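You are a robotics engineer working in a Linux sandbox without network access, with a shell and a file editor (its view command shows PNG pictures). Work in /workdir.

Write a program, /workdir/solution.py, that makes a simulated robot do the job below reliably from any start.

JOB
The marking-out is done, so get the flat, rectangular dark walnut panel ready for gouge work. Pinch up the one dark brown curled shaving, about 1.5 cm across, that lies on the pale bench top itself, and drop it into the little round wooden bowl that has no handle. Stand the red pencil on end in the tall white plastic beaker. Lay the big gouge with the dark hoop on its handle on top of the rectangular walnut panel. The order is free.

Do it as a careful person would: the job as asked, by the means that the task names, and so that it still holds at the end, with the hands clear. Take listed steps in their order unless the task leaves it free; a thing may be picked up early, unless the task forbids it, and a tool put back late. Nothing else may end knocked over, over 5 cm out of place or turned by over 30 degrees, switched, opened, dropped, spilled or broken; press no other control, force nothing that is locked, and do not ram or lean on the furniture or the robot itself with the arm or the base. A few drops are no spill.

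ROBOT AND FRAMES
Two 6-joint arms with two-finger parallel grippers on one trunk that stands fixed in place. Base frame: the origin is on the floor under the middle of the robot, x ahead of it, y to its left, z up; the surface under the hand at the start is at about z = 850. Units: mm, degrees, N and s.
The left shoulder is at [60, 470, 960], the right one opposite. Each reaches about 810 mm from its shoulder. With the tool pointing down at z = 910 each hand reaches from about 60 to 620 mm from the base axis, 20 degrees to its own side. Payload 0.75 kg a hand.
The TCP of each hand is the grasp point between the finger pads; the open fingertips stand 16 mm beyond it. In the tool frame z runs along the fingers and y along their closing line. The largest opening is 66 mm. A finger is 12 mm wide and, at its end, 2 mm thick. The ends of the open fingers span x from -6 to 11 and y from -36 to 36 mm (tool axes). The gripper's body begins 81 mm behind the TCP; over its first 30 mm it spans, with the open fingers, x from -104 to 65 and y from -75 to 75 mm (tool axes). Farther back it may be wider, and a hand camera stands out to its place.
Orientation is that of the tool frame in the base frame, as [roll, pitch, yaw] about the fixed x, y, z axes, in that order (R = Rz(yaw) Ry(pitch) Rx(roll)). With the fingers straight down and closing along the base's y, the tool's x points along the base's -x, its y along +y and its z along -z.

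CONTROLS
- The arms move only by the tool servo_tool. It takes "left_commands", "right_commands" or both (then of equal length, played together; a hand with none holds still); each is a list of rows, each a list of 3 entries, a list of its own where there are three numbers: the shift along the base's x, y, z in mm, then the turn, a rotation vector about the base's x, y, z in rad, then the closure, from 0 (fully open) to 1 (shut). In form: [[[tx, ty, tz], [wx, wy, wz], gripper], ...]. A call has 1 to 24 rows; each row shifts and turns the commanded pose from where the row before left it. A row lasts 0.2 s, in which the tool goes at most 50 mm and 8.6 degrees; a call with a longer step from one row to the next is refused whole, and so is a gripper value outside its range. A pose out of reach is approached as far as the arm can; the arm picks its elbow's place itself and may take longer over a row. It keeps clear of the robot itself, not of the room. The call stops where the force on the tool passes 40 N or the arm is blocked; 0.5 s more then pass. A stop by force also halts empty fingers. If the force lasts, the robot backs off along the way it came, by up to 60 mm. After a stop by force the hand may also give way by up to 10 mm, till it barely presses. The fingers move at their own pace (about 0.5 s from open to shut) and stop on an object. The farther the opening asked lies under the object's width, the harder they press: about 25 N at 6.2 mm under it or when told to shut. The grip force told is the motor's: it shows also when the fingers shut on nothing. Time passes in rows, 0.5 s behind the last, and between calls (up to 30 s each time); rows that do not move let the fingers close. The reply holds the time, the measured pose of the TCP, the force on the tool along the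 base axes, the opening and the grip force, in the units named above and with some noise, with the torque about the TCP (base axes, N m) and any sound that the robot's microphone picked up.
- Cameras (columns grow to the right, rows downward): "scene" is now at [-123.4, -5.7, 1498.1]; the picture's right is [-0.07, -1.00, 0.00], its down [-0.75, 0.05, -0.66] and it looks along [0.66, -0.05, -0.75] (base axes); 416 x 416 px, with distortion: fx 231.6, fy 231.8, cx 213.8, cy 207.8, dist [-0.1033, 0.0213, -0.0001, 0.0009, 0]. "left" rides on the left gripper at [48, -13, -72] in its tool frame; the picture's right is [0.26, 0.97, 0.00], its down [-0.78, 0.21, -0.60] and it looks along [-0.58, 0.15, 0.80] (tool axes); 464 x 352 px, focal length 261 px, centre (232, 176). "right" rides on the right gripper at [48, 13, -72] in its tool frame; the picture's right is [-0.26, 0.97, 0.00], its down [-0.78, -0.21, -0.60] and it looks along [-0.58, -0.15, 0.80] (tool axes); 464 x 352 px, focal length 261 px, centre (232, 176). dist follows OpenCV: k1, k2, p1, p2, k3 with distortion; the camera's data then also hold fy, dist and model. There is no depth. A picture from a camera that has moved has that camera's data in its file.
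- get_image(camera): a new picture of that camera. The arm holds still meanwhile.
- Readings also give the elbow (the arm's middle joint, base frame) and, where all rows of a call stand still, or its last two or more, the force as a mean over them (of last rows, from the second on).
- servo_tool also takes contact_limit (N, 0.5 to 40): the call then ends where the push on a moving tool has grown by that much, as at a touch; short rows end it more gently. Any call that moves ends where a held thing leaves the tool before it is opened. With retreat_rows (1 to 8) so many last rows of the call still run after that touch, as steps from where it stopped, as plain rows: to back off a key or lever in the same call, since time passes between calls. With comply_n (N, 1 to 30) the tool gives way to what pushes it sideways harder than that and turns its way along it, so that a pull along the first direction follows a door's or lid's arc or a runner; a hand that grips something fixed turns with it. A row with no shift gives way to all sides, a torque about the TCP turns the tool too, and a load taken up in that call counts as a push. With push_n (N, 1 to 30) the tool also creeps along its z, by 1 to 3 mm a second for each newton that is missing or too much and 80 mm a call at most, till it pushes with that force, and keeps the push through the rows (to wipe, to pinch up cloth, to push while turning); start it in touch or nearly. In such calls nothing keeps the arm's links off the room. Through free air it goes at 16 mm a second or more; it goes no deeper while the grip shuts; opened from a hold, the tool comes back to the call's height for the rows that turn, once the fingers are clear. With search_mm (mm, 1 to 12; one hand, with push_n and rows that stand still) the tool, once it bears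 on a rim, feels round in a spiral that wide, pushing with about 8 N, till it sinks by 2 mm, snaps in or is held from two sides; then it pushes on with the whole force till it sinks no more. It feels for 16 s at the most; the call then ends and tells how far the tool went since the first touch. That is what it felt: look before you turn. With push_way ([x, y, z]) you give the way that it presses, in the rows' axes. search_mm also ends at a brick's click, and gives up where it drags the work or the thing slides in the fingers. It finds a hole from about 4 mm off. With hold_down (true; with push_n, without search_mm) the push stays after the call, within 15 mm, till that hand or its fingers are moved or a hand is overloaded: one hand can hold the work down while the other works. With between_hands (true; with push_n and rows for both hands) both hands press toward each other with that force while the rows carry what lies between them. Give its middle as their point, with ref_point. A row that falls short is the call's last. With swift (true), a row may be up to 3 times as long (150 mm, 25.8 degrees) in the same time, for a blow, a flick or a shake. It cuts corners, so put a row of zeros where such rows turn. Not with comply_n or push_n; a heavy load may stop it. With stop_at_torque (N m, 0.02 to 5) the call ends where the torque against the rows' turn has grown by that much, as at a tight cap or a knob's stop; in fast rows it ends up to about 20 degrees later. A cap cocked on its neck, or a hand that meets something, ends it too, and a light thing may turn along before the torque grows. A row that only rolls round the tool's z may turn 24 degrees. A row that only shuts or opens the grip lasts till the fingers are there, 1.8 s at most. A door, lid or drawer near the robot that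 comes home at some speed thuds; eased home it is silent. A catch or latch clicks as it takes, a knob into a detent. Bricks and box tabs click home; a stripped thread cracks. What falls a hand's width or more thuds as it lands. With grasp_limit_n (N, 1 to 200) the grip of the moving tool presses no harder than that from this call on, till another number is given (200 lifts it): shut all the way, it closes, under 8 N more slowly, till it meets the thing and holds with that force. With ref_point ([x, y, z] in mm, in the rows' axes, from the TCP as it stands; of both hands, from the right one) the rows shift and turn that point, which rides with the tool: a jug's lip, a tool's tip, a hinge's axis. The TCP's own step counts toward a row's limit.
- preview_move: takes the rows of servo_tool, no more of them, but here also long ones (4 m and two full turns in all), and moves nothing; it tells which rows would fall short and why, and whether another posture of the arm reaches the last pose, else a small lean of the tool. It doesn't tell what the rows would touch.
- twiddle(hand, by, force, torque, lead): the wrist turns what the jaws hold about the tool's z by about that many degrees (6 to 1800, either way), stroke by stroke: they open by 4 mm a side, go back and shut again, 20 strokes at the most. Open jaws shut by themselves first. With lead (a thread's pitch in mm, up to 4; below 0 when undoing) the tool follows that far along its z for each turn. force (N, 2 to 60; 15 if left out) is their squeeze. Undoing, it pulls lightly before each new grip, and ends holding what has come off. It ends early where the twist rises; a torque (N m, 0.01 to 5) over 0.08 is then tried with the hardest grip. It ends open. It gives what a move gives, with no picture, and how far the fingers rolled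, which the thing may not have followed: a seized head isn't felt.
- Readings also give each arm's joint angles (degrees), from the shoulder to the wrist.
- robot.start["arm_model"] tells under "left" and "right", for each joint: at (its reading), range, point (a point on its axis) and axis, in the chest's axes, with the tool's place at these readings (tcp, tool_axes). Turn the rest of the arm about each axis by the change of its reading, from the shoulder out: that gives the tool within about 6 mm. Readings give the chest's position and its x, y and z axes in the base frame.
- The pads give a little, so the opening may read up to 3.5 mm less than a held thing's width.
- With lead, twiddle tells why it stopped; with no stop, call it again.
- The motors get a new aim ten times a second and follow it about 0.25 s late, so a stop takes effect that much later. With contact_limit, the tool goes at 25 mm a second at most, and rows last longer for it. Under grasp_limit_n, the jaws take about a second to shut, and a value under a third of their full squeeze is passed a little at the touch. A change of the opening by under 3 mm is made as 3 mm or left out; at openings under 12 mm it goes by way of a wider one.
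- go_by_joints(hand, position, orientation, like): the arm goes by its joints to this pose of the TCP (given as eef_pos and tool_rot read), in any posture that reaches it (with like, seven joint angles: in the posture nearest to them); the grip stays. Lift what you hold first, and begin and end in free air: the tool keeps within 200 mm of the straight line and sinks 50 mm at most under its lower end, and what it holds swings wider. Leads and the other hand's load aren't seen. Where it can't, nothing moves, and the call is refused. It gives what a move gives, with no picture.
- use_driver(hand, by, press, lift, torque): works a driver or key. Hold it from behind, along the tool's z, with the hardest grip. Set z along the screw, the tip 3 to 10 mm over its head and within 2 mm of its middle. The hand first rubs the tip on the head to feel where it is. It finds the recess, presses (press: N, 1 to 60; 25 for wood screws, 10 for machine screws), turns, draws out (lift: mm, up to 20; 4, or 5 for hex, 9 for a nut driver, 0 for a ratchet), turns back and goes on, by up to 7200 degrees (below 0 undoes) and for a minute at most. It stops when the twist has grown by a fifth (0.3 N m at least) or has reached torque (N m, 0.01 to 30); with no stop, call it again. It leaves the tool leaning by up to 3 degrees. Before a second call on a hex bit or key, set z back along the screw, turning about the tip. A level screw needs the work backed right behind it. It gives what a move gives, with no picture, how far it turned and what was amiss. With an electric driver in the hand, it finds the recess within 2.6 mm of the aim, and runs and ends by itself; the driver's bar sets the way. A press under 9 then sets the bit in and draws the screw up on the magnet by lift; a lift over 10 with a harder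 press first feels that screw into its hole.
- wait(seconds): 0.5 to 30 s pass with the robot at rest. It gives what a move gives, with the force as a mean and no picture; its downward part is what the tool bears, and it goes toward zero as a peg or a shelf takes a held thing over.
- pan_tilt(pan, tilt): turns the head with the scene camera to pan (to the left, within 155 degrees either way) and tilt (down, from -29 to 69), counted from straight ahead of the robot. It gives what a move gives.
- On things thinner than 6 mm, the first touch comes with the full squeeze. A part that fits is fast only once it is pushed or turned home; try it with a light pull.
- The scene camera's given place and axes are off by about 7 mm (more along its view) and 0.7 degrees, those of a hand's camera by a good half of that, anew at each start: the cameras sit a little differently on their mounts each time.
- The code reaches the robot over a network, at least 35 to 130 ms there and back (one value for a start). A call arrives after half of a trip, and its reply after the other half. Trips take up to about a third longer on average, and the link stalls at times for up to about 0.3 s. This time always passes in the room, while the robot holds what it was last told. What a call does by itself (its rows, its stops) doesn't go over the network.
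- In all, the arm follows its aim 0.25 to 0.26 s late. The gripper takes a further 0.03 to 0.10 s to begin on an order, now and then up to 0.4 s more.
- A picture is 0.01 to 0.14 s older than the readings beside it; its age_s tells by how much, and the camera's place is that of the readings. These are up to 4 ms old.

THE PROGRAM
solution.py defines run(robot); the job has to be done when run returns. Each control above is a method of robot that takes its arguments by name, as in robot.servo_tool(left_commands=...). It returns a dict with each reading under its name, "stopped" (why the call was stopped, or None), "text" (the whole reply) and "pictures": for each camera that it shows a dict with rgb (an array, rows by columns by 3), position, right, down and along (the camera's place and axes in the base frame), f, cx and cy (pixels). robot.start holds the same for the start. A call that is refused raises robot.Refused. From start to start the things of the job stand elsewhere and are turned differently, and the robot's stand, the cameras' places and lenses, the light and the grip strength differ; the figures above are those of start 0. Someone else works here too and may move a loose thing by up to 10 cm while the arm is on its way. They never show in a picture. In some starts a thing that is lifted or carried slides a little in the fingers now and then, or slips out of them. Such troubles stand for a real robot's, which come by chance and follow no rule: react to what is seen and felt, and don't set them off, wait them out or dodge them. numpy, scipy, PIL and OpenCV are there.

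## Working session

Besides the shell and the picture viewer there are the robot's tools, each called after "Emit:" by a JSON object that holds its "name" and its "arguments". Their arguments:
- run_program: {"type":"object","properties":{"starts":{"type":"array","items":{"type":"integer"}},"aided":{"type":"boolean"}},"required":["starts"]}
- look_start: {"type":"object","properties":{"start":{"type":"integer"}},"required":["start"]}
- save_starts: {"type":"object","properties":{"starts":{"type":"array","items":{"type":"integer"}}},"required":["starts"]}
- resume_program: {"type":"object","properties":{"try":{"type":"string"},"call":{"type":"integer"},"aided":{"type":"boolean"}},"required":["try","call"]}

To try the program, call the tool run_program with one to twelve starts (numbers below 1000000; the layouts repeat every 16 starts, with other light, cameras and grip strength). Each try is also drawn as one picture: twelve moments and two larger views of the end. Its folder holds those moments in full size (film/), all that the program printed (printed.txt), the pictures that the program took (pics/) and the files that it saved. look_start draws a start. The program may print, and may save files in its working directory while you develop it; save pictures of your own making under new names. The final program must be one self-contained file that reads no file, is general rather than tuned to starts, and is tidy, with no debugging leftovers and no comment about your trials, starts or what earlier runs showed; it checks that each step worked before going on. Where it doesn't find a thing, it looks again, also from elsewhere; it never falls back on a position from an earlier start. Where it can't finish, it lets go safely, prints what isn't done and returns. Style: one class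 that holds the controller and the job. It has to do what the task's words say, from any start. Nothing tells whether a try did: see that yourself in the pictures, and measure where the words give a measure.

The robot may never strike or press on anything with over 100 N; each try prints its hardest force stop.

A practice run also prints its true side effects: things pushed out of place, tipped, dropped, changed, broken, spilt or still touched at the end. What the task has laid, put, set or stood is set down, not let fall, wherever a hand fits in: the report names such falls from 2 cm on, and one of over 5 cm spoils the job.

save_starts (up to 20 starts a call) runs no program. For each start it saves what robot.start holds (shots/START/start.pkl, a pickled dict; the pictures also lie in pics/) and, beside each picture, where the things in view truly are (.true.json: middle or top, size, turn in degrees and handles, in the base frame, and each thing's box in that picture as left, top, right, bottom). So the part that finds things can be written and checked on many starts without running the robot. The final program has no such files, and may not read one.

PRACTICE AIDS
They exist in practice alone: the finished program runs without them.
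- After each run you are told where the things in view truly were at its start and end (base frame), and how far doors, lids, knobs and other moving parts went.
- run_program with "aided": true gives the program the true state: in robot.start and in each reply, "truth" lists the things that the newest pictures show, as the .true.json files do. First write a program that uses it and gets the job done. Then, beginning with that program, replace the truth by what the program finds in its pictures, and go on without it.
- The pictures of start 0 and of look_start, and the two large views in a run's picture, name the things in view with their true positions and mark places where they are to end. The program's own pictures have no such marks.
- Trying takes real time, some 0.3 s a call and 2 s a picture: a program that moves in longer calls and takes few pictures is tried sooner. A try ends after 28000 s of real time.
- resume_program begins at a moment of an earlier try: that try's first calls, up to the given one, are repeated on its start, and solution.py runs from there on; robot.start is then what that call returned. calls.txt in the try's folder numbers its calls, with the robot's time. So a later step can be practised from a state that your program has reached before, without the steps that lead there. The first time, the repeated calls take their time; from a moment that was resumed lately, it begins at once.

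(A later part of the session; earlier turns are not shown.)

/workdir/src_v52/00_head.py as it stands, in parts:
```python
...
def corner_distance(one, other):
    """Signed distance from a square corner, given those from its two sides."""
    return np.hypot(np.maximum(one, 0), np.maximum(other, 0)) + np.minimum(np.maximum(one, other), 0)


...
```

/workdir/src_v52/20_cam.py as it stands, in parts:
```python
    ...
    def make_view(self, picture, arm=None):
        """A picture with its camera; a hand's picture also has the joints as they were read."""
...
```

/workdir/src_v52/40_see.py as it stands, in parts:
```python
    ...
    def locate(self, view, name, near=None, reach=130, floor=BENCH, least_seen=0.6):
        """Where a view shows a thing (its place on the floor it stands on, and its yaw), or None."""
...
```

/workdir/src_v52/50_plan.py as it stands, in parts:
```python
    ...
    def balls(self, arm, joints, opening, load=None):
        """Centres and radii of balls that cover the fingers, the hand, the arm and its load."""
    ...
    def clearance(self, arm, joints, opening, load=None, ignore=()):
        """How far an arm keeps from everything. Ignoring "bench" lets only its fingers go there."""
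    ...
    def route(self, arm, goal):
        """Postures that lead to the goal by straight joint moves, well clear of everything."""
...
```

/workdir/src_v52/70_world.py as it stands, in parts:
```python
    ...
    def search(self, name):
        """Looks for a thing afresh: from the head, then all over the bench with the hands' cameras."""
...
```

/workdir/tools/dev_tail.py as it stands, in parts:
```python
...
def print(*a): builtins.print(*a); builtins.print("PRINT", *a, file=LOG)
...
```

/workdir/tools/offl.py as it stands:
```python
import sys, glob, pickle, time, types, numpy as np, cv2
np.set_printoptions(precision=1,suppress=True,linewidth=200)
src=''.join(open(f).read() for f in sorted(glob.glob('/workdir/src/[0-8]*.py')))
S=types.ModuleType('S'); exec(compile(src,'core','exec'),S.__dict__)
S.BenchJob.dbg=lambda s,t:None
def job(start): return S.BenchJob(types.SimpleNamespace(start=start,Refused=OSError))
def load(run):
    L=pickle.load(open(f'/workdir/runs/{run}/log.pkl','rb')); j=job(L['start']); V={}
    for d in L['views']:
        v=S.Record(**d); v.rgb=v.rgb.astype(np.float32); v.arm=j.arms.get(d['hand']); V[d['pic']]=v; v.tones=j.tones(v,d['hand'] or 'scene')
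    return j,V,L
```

View /workdir/viz/c054a.png

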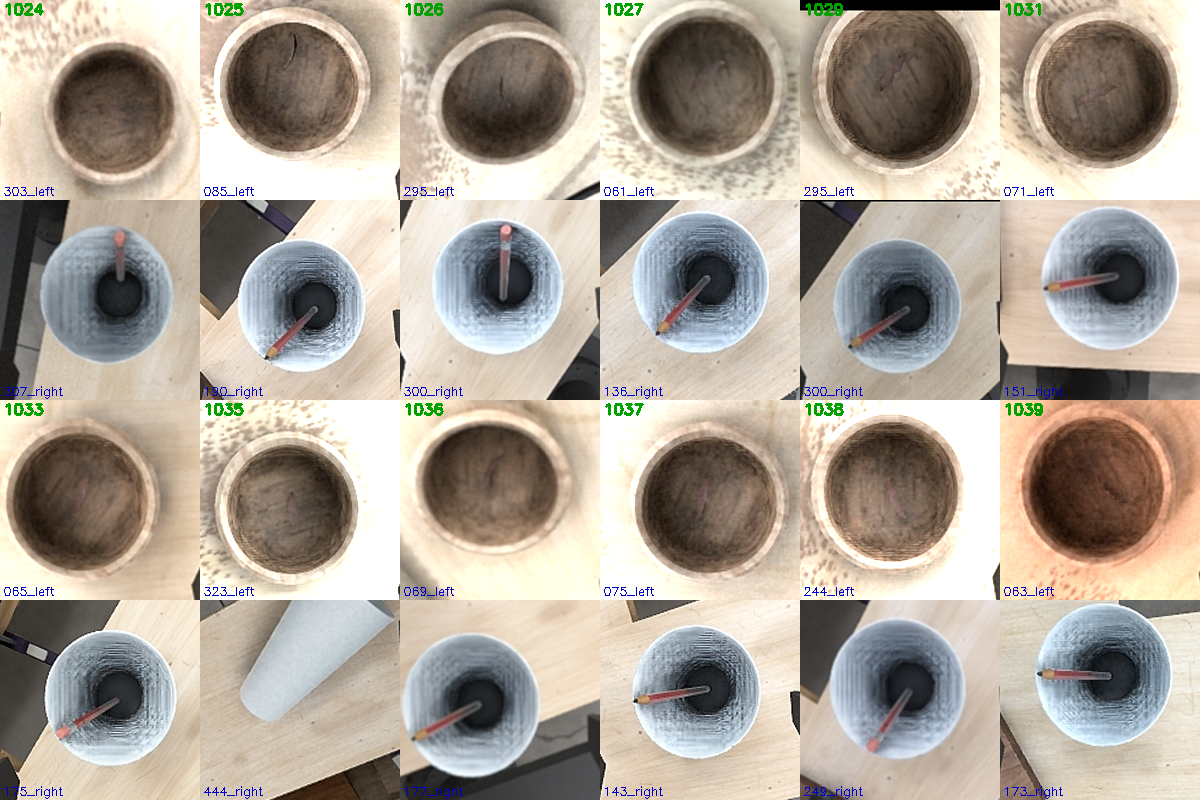

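View /workdir/viz/c054b.png

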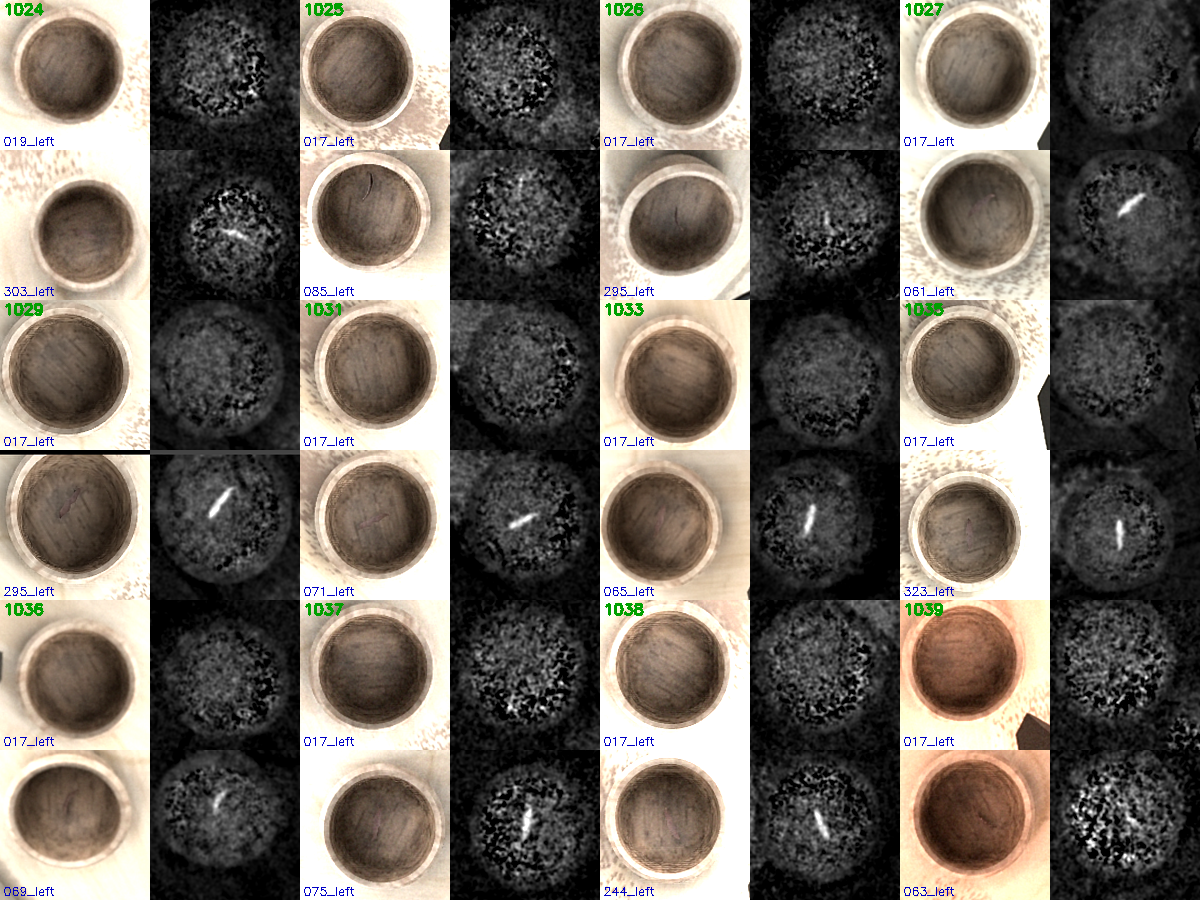

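```bash
cd /workdir && cat > tools/t_tip.py <<'E'
import sys,json; sys.path.insert(0,'tools')
from offl import *
j=job(pickle.load(open('shots/11/start.pkl','rb'))); arm=j.arms['right']; d='runs/054_start1035/pics/'
def pic(n):
    P=json.load(open(d+n+'.json')); P['rgb']=cv2.imread(d+n+'.png')[...,::-1]; return P
for n in ('004_scene','059_scene','073_scene'):
    v=j.make_view(pic(n)); print(n,j.locate(v,'beaker'))
v=j.make_view(pic('059_scene'))
for name in S.LOOKS: f=j.locate(v,name); j.things[name]=S.Record(place=f.place,yaw=f.yaw,by_hand=None)
Q=[j.make_view(pic(n+'_right'),arm).joints for n in ('107','109','111','114','116')]
def beak(q,place):
    c,r=j.balls(arm,q,66); a=np.linalg.norm(c[...,:2]-place,axis=-1)-46; g=S.corner_distance(a,c[...,2]-1015)-r
    return g.min(axis=-1),g.argmin(axis=-1)
for a,b in zip(Q,Q[1:]):
    j.joints=lambda arm_,a=a:a
    way=[a]+list(j.route(arm,b)); path=np.vstack([np.linspace(p,q,30) for p,q in zip(way,way[1:])])
    print((a/S.DEG).round(),len(way)-1,'legs; all',j.clearance(arm,path,66).min().round(),'end',j.clearance(arm,b,66).round(),end=' ')
    for pl in ((347,-194),(380,-290)):
        g,i=beak(path,np.array(pl)); k=g.argmin(); print(pl,g[k].round(),'ball',i[k],'at',k,'/',len(path),end=' | ')
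    print()
E
python tools/t_tip.py; echo; python - <<'E'
import glob,re
# where did someone else's moves show up in the logs?
for f in sorted(glob.glob('/workdir/runs/0[2-5]*/log.txt')):
    L=open(f).read().split('\n'); last={}
    for l in L:
        m=re.search(r'\[(\d+) p\d+ t(\d+)\]\s+(?:head|hand) beaker \(fit=\((\S+)\), place=\(\[\s*(\S+?),\s*(\S+?),.*seen=\((\S+?)\)',l)
        if m and float(m[3])>0.3 and float(m[6])>0.8:
            p=(float(m[4]),float(m[5]))
            if last and (p[0]-last['p'][0])**2+(p[1]-last['p'][1])**2>30**2:
                ctx=[x for x in L[last['i']:L.index(l)] if '==' in x or 'cal ' in x or 'gripped' in x]
                print(f.split('/')[-2],last['c'],'->',m[1],last['p'],p,[re.sub(r'^\[.*?\]\s+','',x)[:22] for x in ctx])
            last=dict(p=p,c=m[1],i=L.index(l))
E
```

```text
004_scene namespace(fit=np.float32(0.5540343), place=array([ 361., -190.,  850.]), yaw=np.float64(0.0), seen=np.float32(1.0))
059_scene namespace(fit=np.float32(0.5574852), place=array([ 361., -190.,  850.]), yaw=np.float64(0.0), seen=np.float32(1.0))
073_scene namespace(fit=np.float32(0.5600396), place=array([ 361., -190.,  850.]), yaw=np.float64(0.0), seen=np.float32(1.0))
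[17.  3. 92.  0. 95.  2.] 1 legs; all 93.0 end 102.0 (347, -194) 90.0 ball 12 at 0 / 30 | (380, -290) -2.0 ball 1 at 0 / 30 | 
[ 19.  -2.  99. -10.  87. -70.] 1 legs; all 102.0 end 103.0 (347, -194) 102.0 ball 30 at 2 / 30 | (380, -290) 35.0 ball 17 at 20 / 30 | 
[ 18. -27. 135.  -1.  51.   3.] 1 legs; all 82.0 end 101.0 (347, -194) 79.0 ball 20 at 14 / 30 | (380, -290) -10.0 ball 8 at 18 / 30 | 
[ 12.   4. 100.   9.  81.  70.] 1 legs; all 67.0 end 119.0 (347, -194) 67.0 ball 2 at 15 / 30 | (380, -290) -1.0 ball 2 at 7 / 30 | 

023_start207 57 -> 61 (427.0, -168.0) (427.5, -112.5) []
026_start49 28 -> 72 (422.0, -298.0) (430.0, -231.0) ['gripped shaving width ', '== put_shaving_in_bowl', '== stand_pencil_in_bea', 'cal right target [ 360']
030_start9 94 -> 235 (428.0, -338.0) (365.0, -271.0) ['gripped shaving width ', 'cal right target [ 400']
039_start223 56 -> 89 (441.0, -193.0) (426.0, -167.0) ['gripped shaving width ', '== put_shaving_in_bowl', '== stand_pencil_in_bea', 'cal right target [ 400']
039_start223 89 -> 95 (426.0, -167.0) (441.0, -193.0) []
039_start223 175 -> 183 (427.0, -167.0) (443.0, -195.0) ['== lay_gouge_on_panel ']
039_start223 189 -> 235 (443.0, -195.0) (427.0, -168.0) ['gripped gouge width 28', '== lay_gouge_on_panel ', '== put_shaving_in_bowl', '== stand_pencil_in_bea']
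039_start223 235 -> 249 (427.0, -168.0) (442.0, -194.0) ['== lay_gouge_on_panel ']
040_start223 140 -> 153 (442.0, -193.0) (427.0, -167.0) ['== put_shaving_in_bowl', '== stand_pencil_in_bea', 'cal right target [ 400']
040_start223 340 -> 348 (427.0, -167.0) (442.5, -195.5) ['== lay_gouge_on_panel ']
040_start223 425 -> 473 (442.5, -195.5) (426.0, -168.0) ['gripped gouge width 27', '== lay_gouge_on_panel ', '== put_shaving_in_bowl', '== stand_pencil_in_bea']
040_start223 473 -> 487 (426.0, -168.0) (442.5, -195.5) ['== lay_gouge_on_panel ']
040_start233 99 -> 173 (434.0, -343.0) (429.0, -286.0) ['gripped pencil width 6', 'gripped pencil width 6', '== stand_pencil_in_bea']
043_start230 4 -> 51 (439.0, -148.0) (364.0, -98.0) ['== exp_drop 0', 'cal right target [ 400', 'gripped pencil width 6']
044_start238 60 -> 66 (411.0, -266.0) (423.5, -204.5) []
044_start243 57 -> 96 (402.0, -228.0) (436.0, -179.0) ['gripped pencil width 6', '== stand_pencil_in_bea']
047_start249 87 -> 104 (439.0, -346.0) (372.0, -275.0) ['== put_shaving_in_bowl', '== stand_pencil_in_bea', 'cal right target [ 400']
047_start252 151 -> 224 (257.0, -209.0) (318.0, -236.0) ['gripped pencil width 5', 'gripped pencil width 6']
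047_start257 30 -> 67 (412.0, -279.0) (411.0, -369.0) ['gripped shaving width ', '== put_shaving_in_bowl', '== stand_pencil_in_bea', 'cal right target [ 400']
049_start262 62 -> 99 (426.0, -141.0) (452.0, -161.0) ['gripped shaving width ', '== put_shaving_in_bowl', '== stand_pencil_in_bea', 'cal right target [ 400']
049_start262 99 -> 104 (452.0, -161.0) (426.5, -141.5) []
049_start262 124 -> 146 (425.5, -140.5) (452.0, -160.0) ['== stand_pencil_in_bea']
049_start262 146 -> 154 (452.0, -160.0) (426.5, -142.5) ['== lay_gouge_on_panel ']
049_start262 160 -> 205 (426.5, -142.5) (452.0, -160.0) ['gripped gouge width 28', '== lay_gouge_on_panel ', '== put_shaving_in_bowl', '== stand_pencil_in_bea']
049_start262 205 -> 219 (452.0, -160.0) (426.5, -142.5) ['== lay_gouge_on_panel ']
049_start267 29 -> 64 (371.0, -198.0) (341.0, -192.0) ['gripped shaving width ', '== put_shaving_in_bowl', '== stand_pencil_in_bea', 'cal right target [ 400']
049_start267 64 -> 69 (341.0, -192.0) (371.0, -198.0) []
049_start268 63 -> 159 (259.0, -209.0) (291.0, -250.0) ['gripped pencil width 6', 'gripped pencil width 6', '== stand_pencil_in_bea']
053_start1017 4 -> 16 (433.0, -333.0) (434.0, -278.0) ['== put_shaving_in_bowl', '== stand_pencil_in_bea', 'cal right target [ 360']
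```

```bash
cd /workdir; md5sum solution.py solution_final_v52.py.txt; wc -l solution.py; ls src tools; grep -n "def " solution.py | head -200
```

```text
6da9c939026946b877fb145d4aaf5e63  solution.py
6da9c939026946b877fb145d4aaf5e63  solution_final_v52.py.txt
1499 solution.py
src:
00_head.py
05_init.py
10_kin.py
20_cam.py
30_cal.py
40_see.py
50_plan.py
60_move.py
70_world.py
80_job.py
90_tail.py

tools:
build.sh
cal1.py
cal2.py
cal3.py
chk.py
dev_tail.py
exp_edge.py
exp_gfall.py
exp_grip.py
exp_pfall.py
exp_pinch.py
exp_pinch2.py
exp_rake.py
exp_slip.py
exp_tight.py
exp_touch.py
fin.py
fin2.py
fin3.py
fing.py
fing2.py
fric.py
grid.py
gview.py
kin.py
lags.py
lay.py
mkexp.sh
mont.py
offl.py
pp.py
probe_base.py
pv.py
resume.sh
s_pinch.py
sub.py
sum.py
t_anchor.py
t_anchor2.py
t_bend.py
t_bend2.py
t_bowl.py
t_bowl_view.py
t_cal.py
t_cast.py
t_cramp.py
t_expo.py
t_g214.py
t_gain.py
t_geo.py
t_grake.py
t_gview.py
t_held.py
t_hue.py
t_hue2.py
t_inbowl.py
t_inside.py
t_marks.py
t_pfit.py
t_pinch.py
t_plan.py
t_red.py
t_route.py
t_scene.py
t_shav.py
t_shv2.py
t_shv3.py
t_shv4.py
t_streak.py
t_streak2.py
t_streak3.py
t_streak4.py
t_streak5.py
t_streak6.py
t_tip.py
t_tone.py
t_touch.py
t_work.py
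86:def turn(axis, angle):
98:def heading(yaw):
103:def tool_axes(yaw, pitch=0.0, roll=0.0):
108:def choices(*values):
113:def wrap(angle, period=2 * np.pi):
117:def blur(image, sigma):
121:def disc(size):
125:def ramp(value, low, high):
130:def corner_distance(one, other):
138:    def __init__(self, robot):
155:    def make_arm(self, name):
177:    def forward(arm, joints):
188:    def inverse(arm, position, axes, reached=False):
206:    def read_pose(self, name):
211:    def joints(self, arm):
215:    def pose(self, arm):
220:    def make_view(self, picture, arm=None):
237:    def hand_view(self, arm):
243:    def scene_view(self):
255:    def mount(arm, errors):
259:    def camera_pose(self, arm, joints, errors):
264:    def correct_view(self, view):
278:    def finger_outlines(opening, length):
286:    def to_pixels(view, points):
296:    def sample(self, view, image, points):
303:    def plan_view(self, view, image, centre, half, step):
316:    def bench_samples(self, view, tones):
322:    def bench_hue(self, view, camera, logs, clipped):
333:    def tones(self, view, camera):
348:    def find_fingertips(self, arm, views):
357:        def pixels(tool_points, shift):
366:        def mismatch(shift, gap):
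380:    def grain(self, view, centre):
391:    def tie_views(self, new, old, search):
418:    def aim_point(view):
423:    def fit_errors(self, arm):
428:        def on_bench(joints, rays, errors):
433:        def misfit(scaled):
447:    def learn_from(self, view, search=14):
459:    def colours(self, view):
482:    def match(self, view, colours, patches, centre, reach, yaws, step):
507:    def locate(self, view, name, near=None, reach=130, floor=BENCH, least_seen=0.6):
521:    def locate_shavings(self, view):
535:    def streaks(self, contrast, plain, widest, red, shown, points):
562:    def shows_shaving_in_bowl(self, view):
572:        def strongest(contrast, least):
578:    def shows_pencil_in_beaker(self, view):
586:    def locate_held_pencil(self, view, arm):
604:    def balls(self, arm, joints, opening, load=None):
618:    def level_gap(self, name, points):
624:    def gap_between(self, name, other, shift=np.zeros(3)):
631:    def gaps(self, points, ignore=()):
645:    def clearance(self, arm, joints, opening, load=None, ignore=()):
656:    def strain(arm, joints):
663:    def cost(self, arm, position, axes, opening, least, load=None, ignore=()):
672:    def route(self, arm, goal):
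674:        def gaps(joints):
707:    def plan_look(self, arm, target, distance, slant=None):
727:    def pick_cost(self, arm, name, position, axes, opening):
735:    def cheapest(cost, position, axes, **more):
741:    def straddle(thing, along, axis_height, axes, opening):
750:    def as_load(name, thing, position, axes):
757:    def laying(self, arm, load, places, yaws):
767:    def plan_shaving_grasp(self, arm, shaving):
777:    def plan_drop(self, arm):
788:    def pencil_ends(load):
792:    def plan_insertion(self, arm, load):
805:    def plan_pencil_grasp(self, arm, pencil, insertions=None):
819:    def plan_middle_grasp(self, arm, pencil):
830:    def plan_better_place(self, arm, load, view):
854:    def plan_laying(self, arm, load):
864:    def plan_gouge_grasp(self, arm, gouge):
879:    def plan_raking(self, arm, name):
901:    def send(self, arm, rows, **options):
914:    def grip(self, arm, opening, force=FULL_FORCE):
918:    def command(self, arm, postures, may_reverse=True):
934:    def glide(self, arm, path, pace):
952:    def straight_path(self, arm, position, axes):
958:    def shift(self, arm, position, axes, pace=CAREFUL):
964:    def travel(self, arm, goal, pace=FAST):
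969:    def other(self, arm):
972:    def follow_route(self, arm, goal, pace=FAST):
977:    def parking_place(arm):
980:    def park(self, arm):
984:    def home(self, arm):
991:    def touch_down(self, arm, position, axes, above=6.0, beyond=7.0):
1014:    def apart(name, one, other):
1019:    def forget(self, name):
1023:    def survey(self, names=None):
1045:    def align_head(self, shift):
1052:    def floor_under(self, name, thing):
1064:    def sight(self, arm, name, reach=130, least_seen=0.6):
1083:    def look_at(self, arm, target, distance=LOOK_DISTANCE, slant=None):
1090:    def calibrate(self, arm):
1109:    def nearest_arm(self, place):
1113:    def look_distance(name):
1116:    def proves_shaving(self, arm, place, likeness):
1129:    def examine_marks(self, arm, likeness, examined):
1138:    def search(self, name):
1162:    def find(self, name):
1168:    def measure(self, arm, name, distance=None, first_slant=None):
1185:    def hemmed_in(self, name, grasp_cost):
1188:    def best_arm(self, name, plan):
1194:        def rank(arm):
1200:    def holds(self, arm):
1204:    def check_hold(self, arm):
1208:    def neighbours(self, name):
1213:    def rake(self, arm, name, stroke):
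1222:    def hover(self, arm, name, pose):
1239:    def approach(self, arm, name, plan):
1257:    def pick(self, arm, name, plan):
1273:    def carry(self, arm, position, axes):
1284:    def let_go(self, arm, opening, way):
1292:    def lay_down(self, arm, plan):
1301:    def put_back(self, arm):
1309:    def rise_clear(self, arm):
1319:    def note_fall(self, arm):
1327:    def recover(self):
1344:    def shaving_is_in_bowl(self):
1359:    def put_shaving_in_bowl(self):
1381:    def pencil_is_in_beaker(self):
1385:    def move_pencil(self):
1398:    def stand_pencil_in_beaker(self):
1425:    def gouge_is_on_panel(self):
1435:    def lay_gouge_on_panel(self):
1452:    def attempt(self, is_done, do):
1468:    def make_safe(self):
1479:    def set_up(self):
1486:    def run(self):
1498:def run(robot):
```

```bash
cd /workdir; sed -n 1,84p solution.py; sed -n 600,735p solution.py
```

```text
"""Gets the walnut panel ready for gouge work.

The shaving goes into the bowl, the pencil into the beaker and the gouge onto the panel.
Lengths are in mm, angles in radians, and places in the base frame unless a name says otherwise.
"""
from itertools import product
from types import SimpleNamespace as Record

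import cv2
import numpy as np
from scipy.ndimage import map_coordinates, median_filter
from scipy.optimize import least_squares, minimize
from scipy.sparse.csgraph import dijkstra
from scipy.spatial.transform import Rotation

DEG = np.pi / 180
UP = np.array([0.0, 0.0, 1.0])
FINGERS_DOWN = np.diag([-1.0, 1.0, -1.0])
BENCH = 850.0
BENCH_HUE = (0.065, 0.09)                        # logs of red over green and of green over blue

# The arm and its hand (tool axes).
JOINTS = [0, 1, 3, 4, 5, 6]                      # the readings that belong to real joints
JOINT_PLAY = np.array([0.15, 0.7, 0.48, 0.2, 0.25, 0.15]) * DEG    # lag from friction, each way
WIDEST = 66.0
TIP = np.array([5.5, 0.0, 16.0])                 # middle of the shut fingertips
TIP_HALF_WIDTH = 5.0
FINGER_BACK = np.array([0.2, 0.42, -1.0])        # a finger's outline, from its tip's +x corner
FINGER_FRONT = np.array([-0.35, 0.09, -1.0])     # and from its -x corner
HAND_BALLS = np.array([                          # x, y, z and radius of the gripper's body and cameras
    [0, -50, -96, 26], [0, 0, -96, 26], [0, 50, -96, 26], [48, 0, -85, 22],
    [-80, 0, -118, 30], [0, 0, -135, 36], [0, 0, -200, 45]], float)
FINGER_BALLS = 24                                # so many of an arm's balls trace its fingers
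FAST, CAREFUL, SLOW, CREEP = 34.0, 20.0, 8.0, 2.5    # paces, in mm a row
PARK = np.array([280.0, 500.0, 1160.0])          # the left hand's; the right one's lies opposite

# The things: half length, half width, rounding and height of the room that each takes up.
SOLIDS = {"panel": (100, 65, 0, 22), "gouge": (100, 0, 15, 30), "pencil": (83, 0, 4, 8),
          "shaving": (7, 0, 2.5, 5), "bowl": (0, 0, 31, 29), "beaker": (0, 0, 46, 165)}
CLUTTER_FRONT, CLUTTER_HEIGHT = 590, 105         # allowed for whatever stands beyond the things
PENCIL_FOOT = 11.0                               # over the bench, when it stands in the beaker
PENCIL_GRIP = 62.0                               # from the middle of its red paint
GOUGE_GRIP, GOUGE_BALANCE = -28.0, -15.0         # from its middle toward its edge
HANDLE_AXIS = 14.0
HOVER, LIFT = 42.0, 55.0                         # back along the fingers before a grasp, and up after it
OVER_RIM = 183.0                                 # the pencil's lift over its place in the beaker
DROP_HEIGHT = 20.0                               # of the fingertips in the bowl, over the bench
OPENINGS = {"shaving": 24.0, "pencil": 26.0, "gouge": 40.0}
FULL_FORCE = 200
PINCHES = {"shaving": (2.6, 7.5),                # opening and force: quick or hard jaws would flick it away
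           "pencil": (0, FULL_FORCE), "gouge": (0, FULL_FORCE)}
WIDTHS = {"shaving": (1.5, 21), "pencil": (2, 11), "gouge": (17, 34)}      # as read when held
STEP, TOUCH_LAG, EASE = 1.5, 2.0, 2.5            # a touch-down's step, the lag that ends it, and its easing off
TOUCH_FORCE = 3.0                                # the least upward force that is read at a real touch
CRAMPED = {"shaving": 8.3, "pencil": 8.3, "gouge": 4.5}    # from this cost of its grasp, a thing is raked free
RAKE = 30.0                                      # by a stroke of this length
LOOK_DISTANCE, CLOSE_LOOK = 230.0, 150.0
ATTEMPTS = 6
RELEASE = 18.0                                   # the opening inside the bowl and the beaker

# How each thing looks from above: the height of its outline, the angles to try, and its patches.
# A patch is (colour, weight, x, y, half length, half width, rounding) in the thing's own axes.
# A "not" colour only counts against a match; the others count for it where seen and else against.
LOOKS = {
    "panel": (11, range(0, 180, 6), [
        ("walnut", 1, 0, 0, 100, 65, 0),
        ("not walnut", 0.7, 0, 0, 100, 65, 15), ("not walnut", -0.7, 0, 0, 100, 65, 0)]),
    "gouge": (14, range(0, 360, 6), [
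        ("amber", 1, -48, 0, 50, 13, 0), ("steel", 0.4, -105, 0, 6, 13, 0), ("steel", 0.5, 56, 0, 54, 11, 0),
        ("not amber", 0.5, -48, 0, 50, 13, 12), ("not amber", -0.5, -48, 0, 50, 13, 0),
        ("not steel", 0.3, 56, 26, 54, 10, 0), ("not steel", 0.3, 56, -26, 54, 10, 0)]),
    "pencil": (4, range(0, 180, 3), [
        ("red", 1, 0, 0, 67, 3.5, 0), ("not red", 0.1, 0, 0, 67, 3.5, 10), ("not red", -0.1, 0, 0, 67, 3.5, 0),
        ("not reddish", 0.4, 0, 12, 67, 3.5, 0), ("not reddish", 0.4, 0, -12, 67, 3.5, 0)]),
    "bowl": (29, [0], [
        ("hollow", 1, 0, 0, 0, 0, 26), ("not dark", 0.6, 0, 0, 0, 0, 46), ("not dark", -0.6, 0, 0, 0, 0, 29)]),
    "beaker": (165, [0], [
        ("white", 1, 0, 0, 0, 0, 45), ("white", -0.8, 0, 0, 0, 0, 30),
        ("not bluish", 0.7, 0, 0, 0, 0, 56), ("not bluish", -0.7, 0, 0, 0, 0, 45)]),
}
LEAST_FIT = {"panel": 0.22, "gouge": 0.22, "pencil": 0.17, "bowl": 0.3, "beaker": 0.22}
LIKENESS = 0.6                                   # from this fit on, a mark is clearly like the shaving
WORK_CENTRE, WORK_HALF = np.array([370.0, 30.0]), np.array([290.0, 530.0])    # where the arms reach

        return pinch + (arm.load.balls[:, :3] - pinch) @ spin.T

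    # ------------------------------------------------------------------ planning

    def balls(self, arm, joints, opening, load=None):
        """Centres and radii of balls that cover the fingers, the hand, the arm and its load."""
        position, axes, elbow, wrist = self.forward(arm, joints)
        outline = self.finger_outlines(opening + 4, 62)
        share = np.linspace(0, 1, 6)[:, None, None, None]
        fingers = (outline[:, 1:3] + share * (outline[:, [0, 3]] - outline[:, 1:3])).reshape(-1, 3)
        roots = [[15, side * (opening / 2 + 18), -60, 18] for side in (-1, 1)]
        carried = np.zeros((0, 4)) if load is None else load.balls
        local = np.vstack([np.column_stack([fingers, np.full(FINGER_BALLS, 2.0)]), roots, HAND_BALLS, carried])
        hand = position[..., None, :] + local[:, :3] @ np.swapaxes(axes, -1, -2)
        share = np.linspace(0, 0.85, 7)[:, None]
        links = [elbow[..., None, :] + share * (end - elbow)[..., None, :] for end in (wrist, arm.shoulder)]
        return np.concatenate([hand] + links, axis=-2), np.concatenate([local[:, 3], np.full(14, 34.0)])

    def level_gap(self, name, points):
        """How far points lie outside a thing's outline, seen from above."""
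        thing, (half_x, half_y, rounding, _) = self.things[name], SOLIDS[name]
        x, y, _ = np.moveaxis((points - thing.place) @ turn(2, thing.yaw), -1, 0)
        return corner_distance(abs(x) - half_x, abs(y) - half_y) - rounding

    def gap_between(self, name, other, shift=np.zeros(3)):
        """How far a thing lies from another one, or would if that were shifted."""
        thing, (half_x, half_y, rounding, _) = self.things[name], SOLIDS[name]
        body = np.column_stack(choices(np.linspace(-half_x, half_x, 21), np.linspace(-half_y, half_y, 13), [0]))
        points = thing.place + body @ turn(2, -thing.yaw) - shift[..., None, :]
        return self.level_gap(other, points).min(axis=-1) - rounding

    def gaps(self, points, ignore=()):
        """How far points lie from the things, and from the clutter behind them."""
        far = CLUTTER_FRONT
        for thing in self.things.values():
            far = np.maximum(far, thing.place[0] + 65 - np.maximum(abs(points[..., 1] - thing.place[1]) - 170, 0))
        gap = corner_distance(far - points[..., 0], points[..., 2] - BENCH - CLUTTER_HEIGHT)
        for name, thing in self.things.items():
            if name not in ignore:
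                aside = self.level_gap(name, points)
                if "inside " + name in ignore:
                    aside = abs(aside + 1.5) - 1.5
                gap = np.minimum(gap, corner_distance(aside, points[..., 2] - thing.place[2] - SOLIDS[name][3]))
        return gap

    def clearance(self, arm, joints, opening, load=None, ignore=()):
        """How far an arm keeps from everything. Ignoring "bench" lets only its fingers go there."""
        centres, radii = self.balls(arm, joints, opening, load)
        height = centres[..., 2] - BENCH
        if "bench" in ignore:
            height[..., :FINGER_BALLS] = np.inf
        other_arm = centres[..., 1] * np.sign(arm.shoulder[1]) + PARK[1] - 90
        things = self.gaps(centres, ignore + ((load.name,) if load else ()))
        return (np.minimum.reduce([height, other_arm, things]) - radii).min(axis=-1)

    @staticmethod
    def strain(arm, joints):
        """A cost for awkward postures; infinite for those that the arm cannot hold."""
        margin = np.minimum(joints - arm.limits[0], arm.limits[1] - joints).min(axis=-1) / DEG
        bend, wrist = (joints[..., 2] - arm.kink) / DEG, joints[..., 4] / DEG
        cost = ramp(margin, 20, 0) ** 2 + 3 * ramp(bend, 46, 22) ** 2 + 2 * ramp(wrist, 45, 15) ** 2
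        return np.where((margin > 4) & (bend > 24) & (wrist > 16), cost, np.inf)

    def cost(self, arm, position, axes, opening, least, load=None, ignore=()):
        """What poses cost in strain and nearness; infinite where the clearance is under least."""
        joints = self.inverse(arm, position, axes)
        cost = self.strain(arm, joints)
        fine = np.isfinite(cost)
        gap = self.clearance(arm, joints[fine], opening, load, ignore)
        cost[fine] += np.where(gap >= least, 3 * ramp(gap, least + 22, least) ** 2, np.inf)
        return cost

    def route(self, arm, goal):
        """Postures that lead to the goal by straight joint moves, well clear of everything."""
        def gaps(joints):
            return self.clearance(arm, joints, arm.opening, arm.load)

        ends = np.array([self.joints(arm), goal])
        tightest = gaps(ends).min()
        if gaps(np.linspace(*ends, 60)).min() >= min(35, tightest - 2):
            return [goal]
        position, axes = self.forward(arm, ends)[:2]
        nodes = [ends]
        for rise, back in product((30, 70, 140, 220), (0, 0.6)):
            inward = (arm.shoulder - position) * [1, 1, 0]
            inward *= back * rise / np.linalg.norm(inward, axis=1, keepdims=True)
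            nodes.append(self.inverse(arm, position + rise * UP + inward, axes))
        spare = ends[0] + self.random.random((300, 1)) * (ends[1] - ends[0])
        spare += self.random.normal(size=(300, 6)) * np.array([15, 20, 20, 20, 20, 20]) * DEG
        nodes = np.vstack(nodes + [spare])
        fine = np.isfinite(self.strain(arm, nodes)) & (gaps(nodes) > min(35, tightest))
        fine[:2] = True
        nodes = nodes[fine][:40]
        costs = np.zeros((len(nodes),) * 2)
        for i, node in enumerate(nodes[:-1]):
            gap = gaps(np.linspace(node, nodes[i + 1:], 36))
            length = np.linalg.norm((nodes[i + 1:] - node) * [3, 3, 2, 1, 1, 0.5], axis=1) + 0.15
            costs[i, i + 1:] = np.where(gap.min(axis=0) >= min(12, tightest - 2),
                                        length * (1 + 30 * (ramp(gap, 35, 0) ** 2).mean(axis=0)), 0)
        total, before = dijkstra(costs, directed=False, indices=0, return_predecessors=True)
        if np.isinf(total[1]):
            raise RuntimeError("no clear way for the %s arm" % arm.name)
        way = [1]
        while before[way[0]] > 0:
            way.insert(0, before[way[0]])
        return nodes[way]

    def plan_look(self, arm, target, distance, slant=None):
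        """A posture whose camera shows the target; slant asks for a yaw (from outward) and a pitch."""
        outward = np.arctan2(*(target - arm.shoulder)[1::-1])
        yaw, pitch, roll, further = choices(np.arange(-165, 180, 15) * DEG, np.arange(-30, 36, 10) * DEG,
                                            np.array([-15, 0, 15]) * DEG, [0, 40, 90, 150])
        axes = tool_axes(outward + yaw, pitch, roll)
        shut = arm.opening < WIDEST - 10
        sight = axes @ arm.lens_axes @ [0, -0.42 if shut else -0.27, 1]
        sight /= np.linalg.norm(sight, axis=1, keepdims=True)
        position = target - sight * (distance + further)[:, None] - axes @ arm.lens
        cost = self.cost(arm, position, axes, arm.opening, 25 if arm.tips is not None else 55, arm.load)
        cost += further / 60 + 4 * abs(roll)
        if slant:
            cost += 3 * abs(yaw - slant[0] * DEG) + 8 * abs(pitch - slant[1] * DEG)
        else:
            moved = np.nan_to_num(self.inverse(arm, position, axes) - self.joints(arm))
            cost += 12 * (1 + sight[:, 2]) + 0.4 * np.linalg.norm(moved, axis=1)
        best = cost.argmin()
        return self.inverse(arm, position[best], axes[best]) if np.isfinite(cost[best]) else None

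    def pick_cost(self, arm, name, position, axes, opening):
        """What it costs to hover over these grasps with open fingers, take hold and lift."""
        own = ("bench", name) + (("panel",) if self.things[name].place[2] > BENCH else ())
        return (self.cost(arm, position, axes, opening, 3, ignore=own)
                + self.cost(arm, position - HOVER * axes[..., 2], axes, WIDEST, 4, ignore=own) / 2
                + self.cost(arm, position + LIFT * UP, axes, opening, 4, ignore=own) / 2)

    @staticmethod
    def cheapest(cost, position, axes, **more):
```

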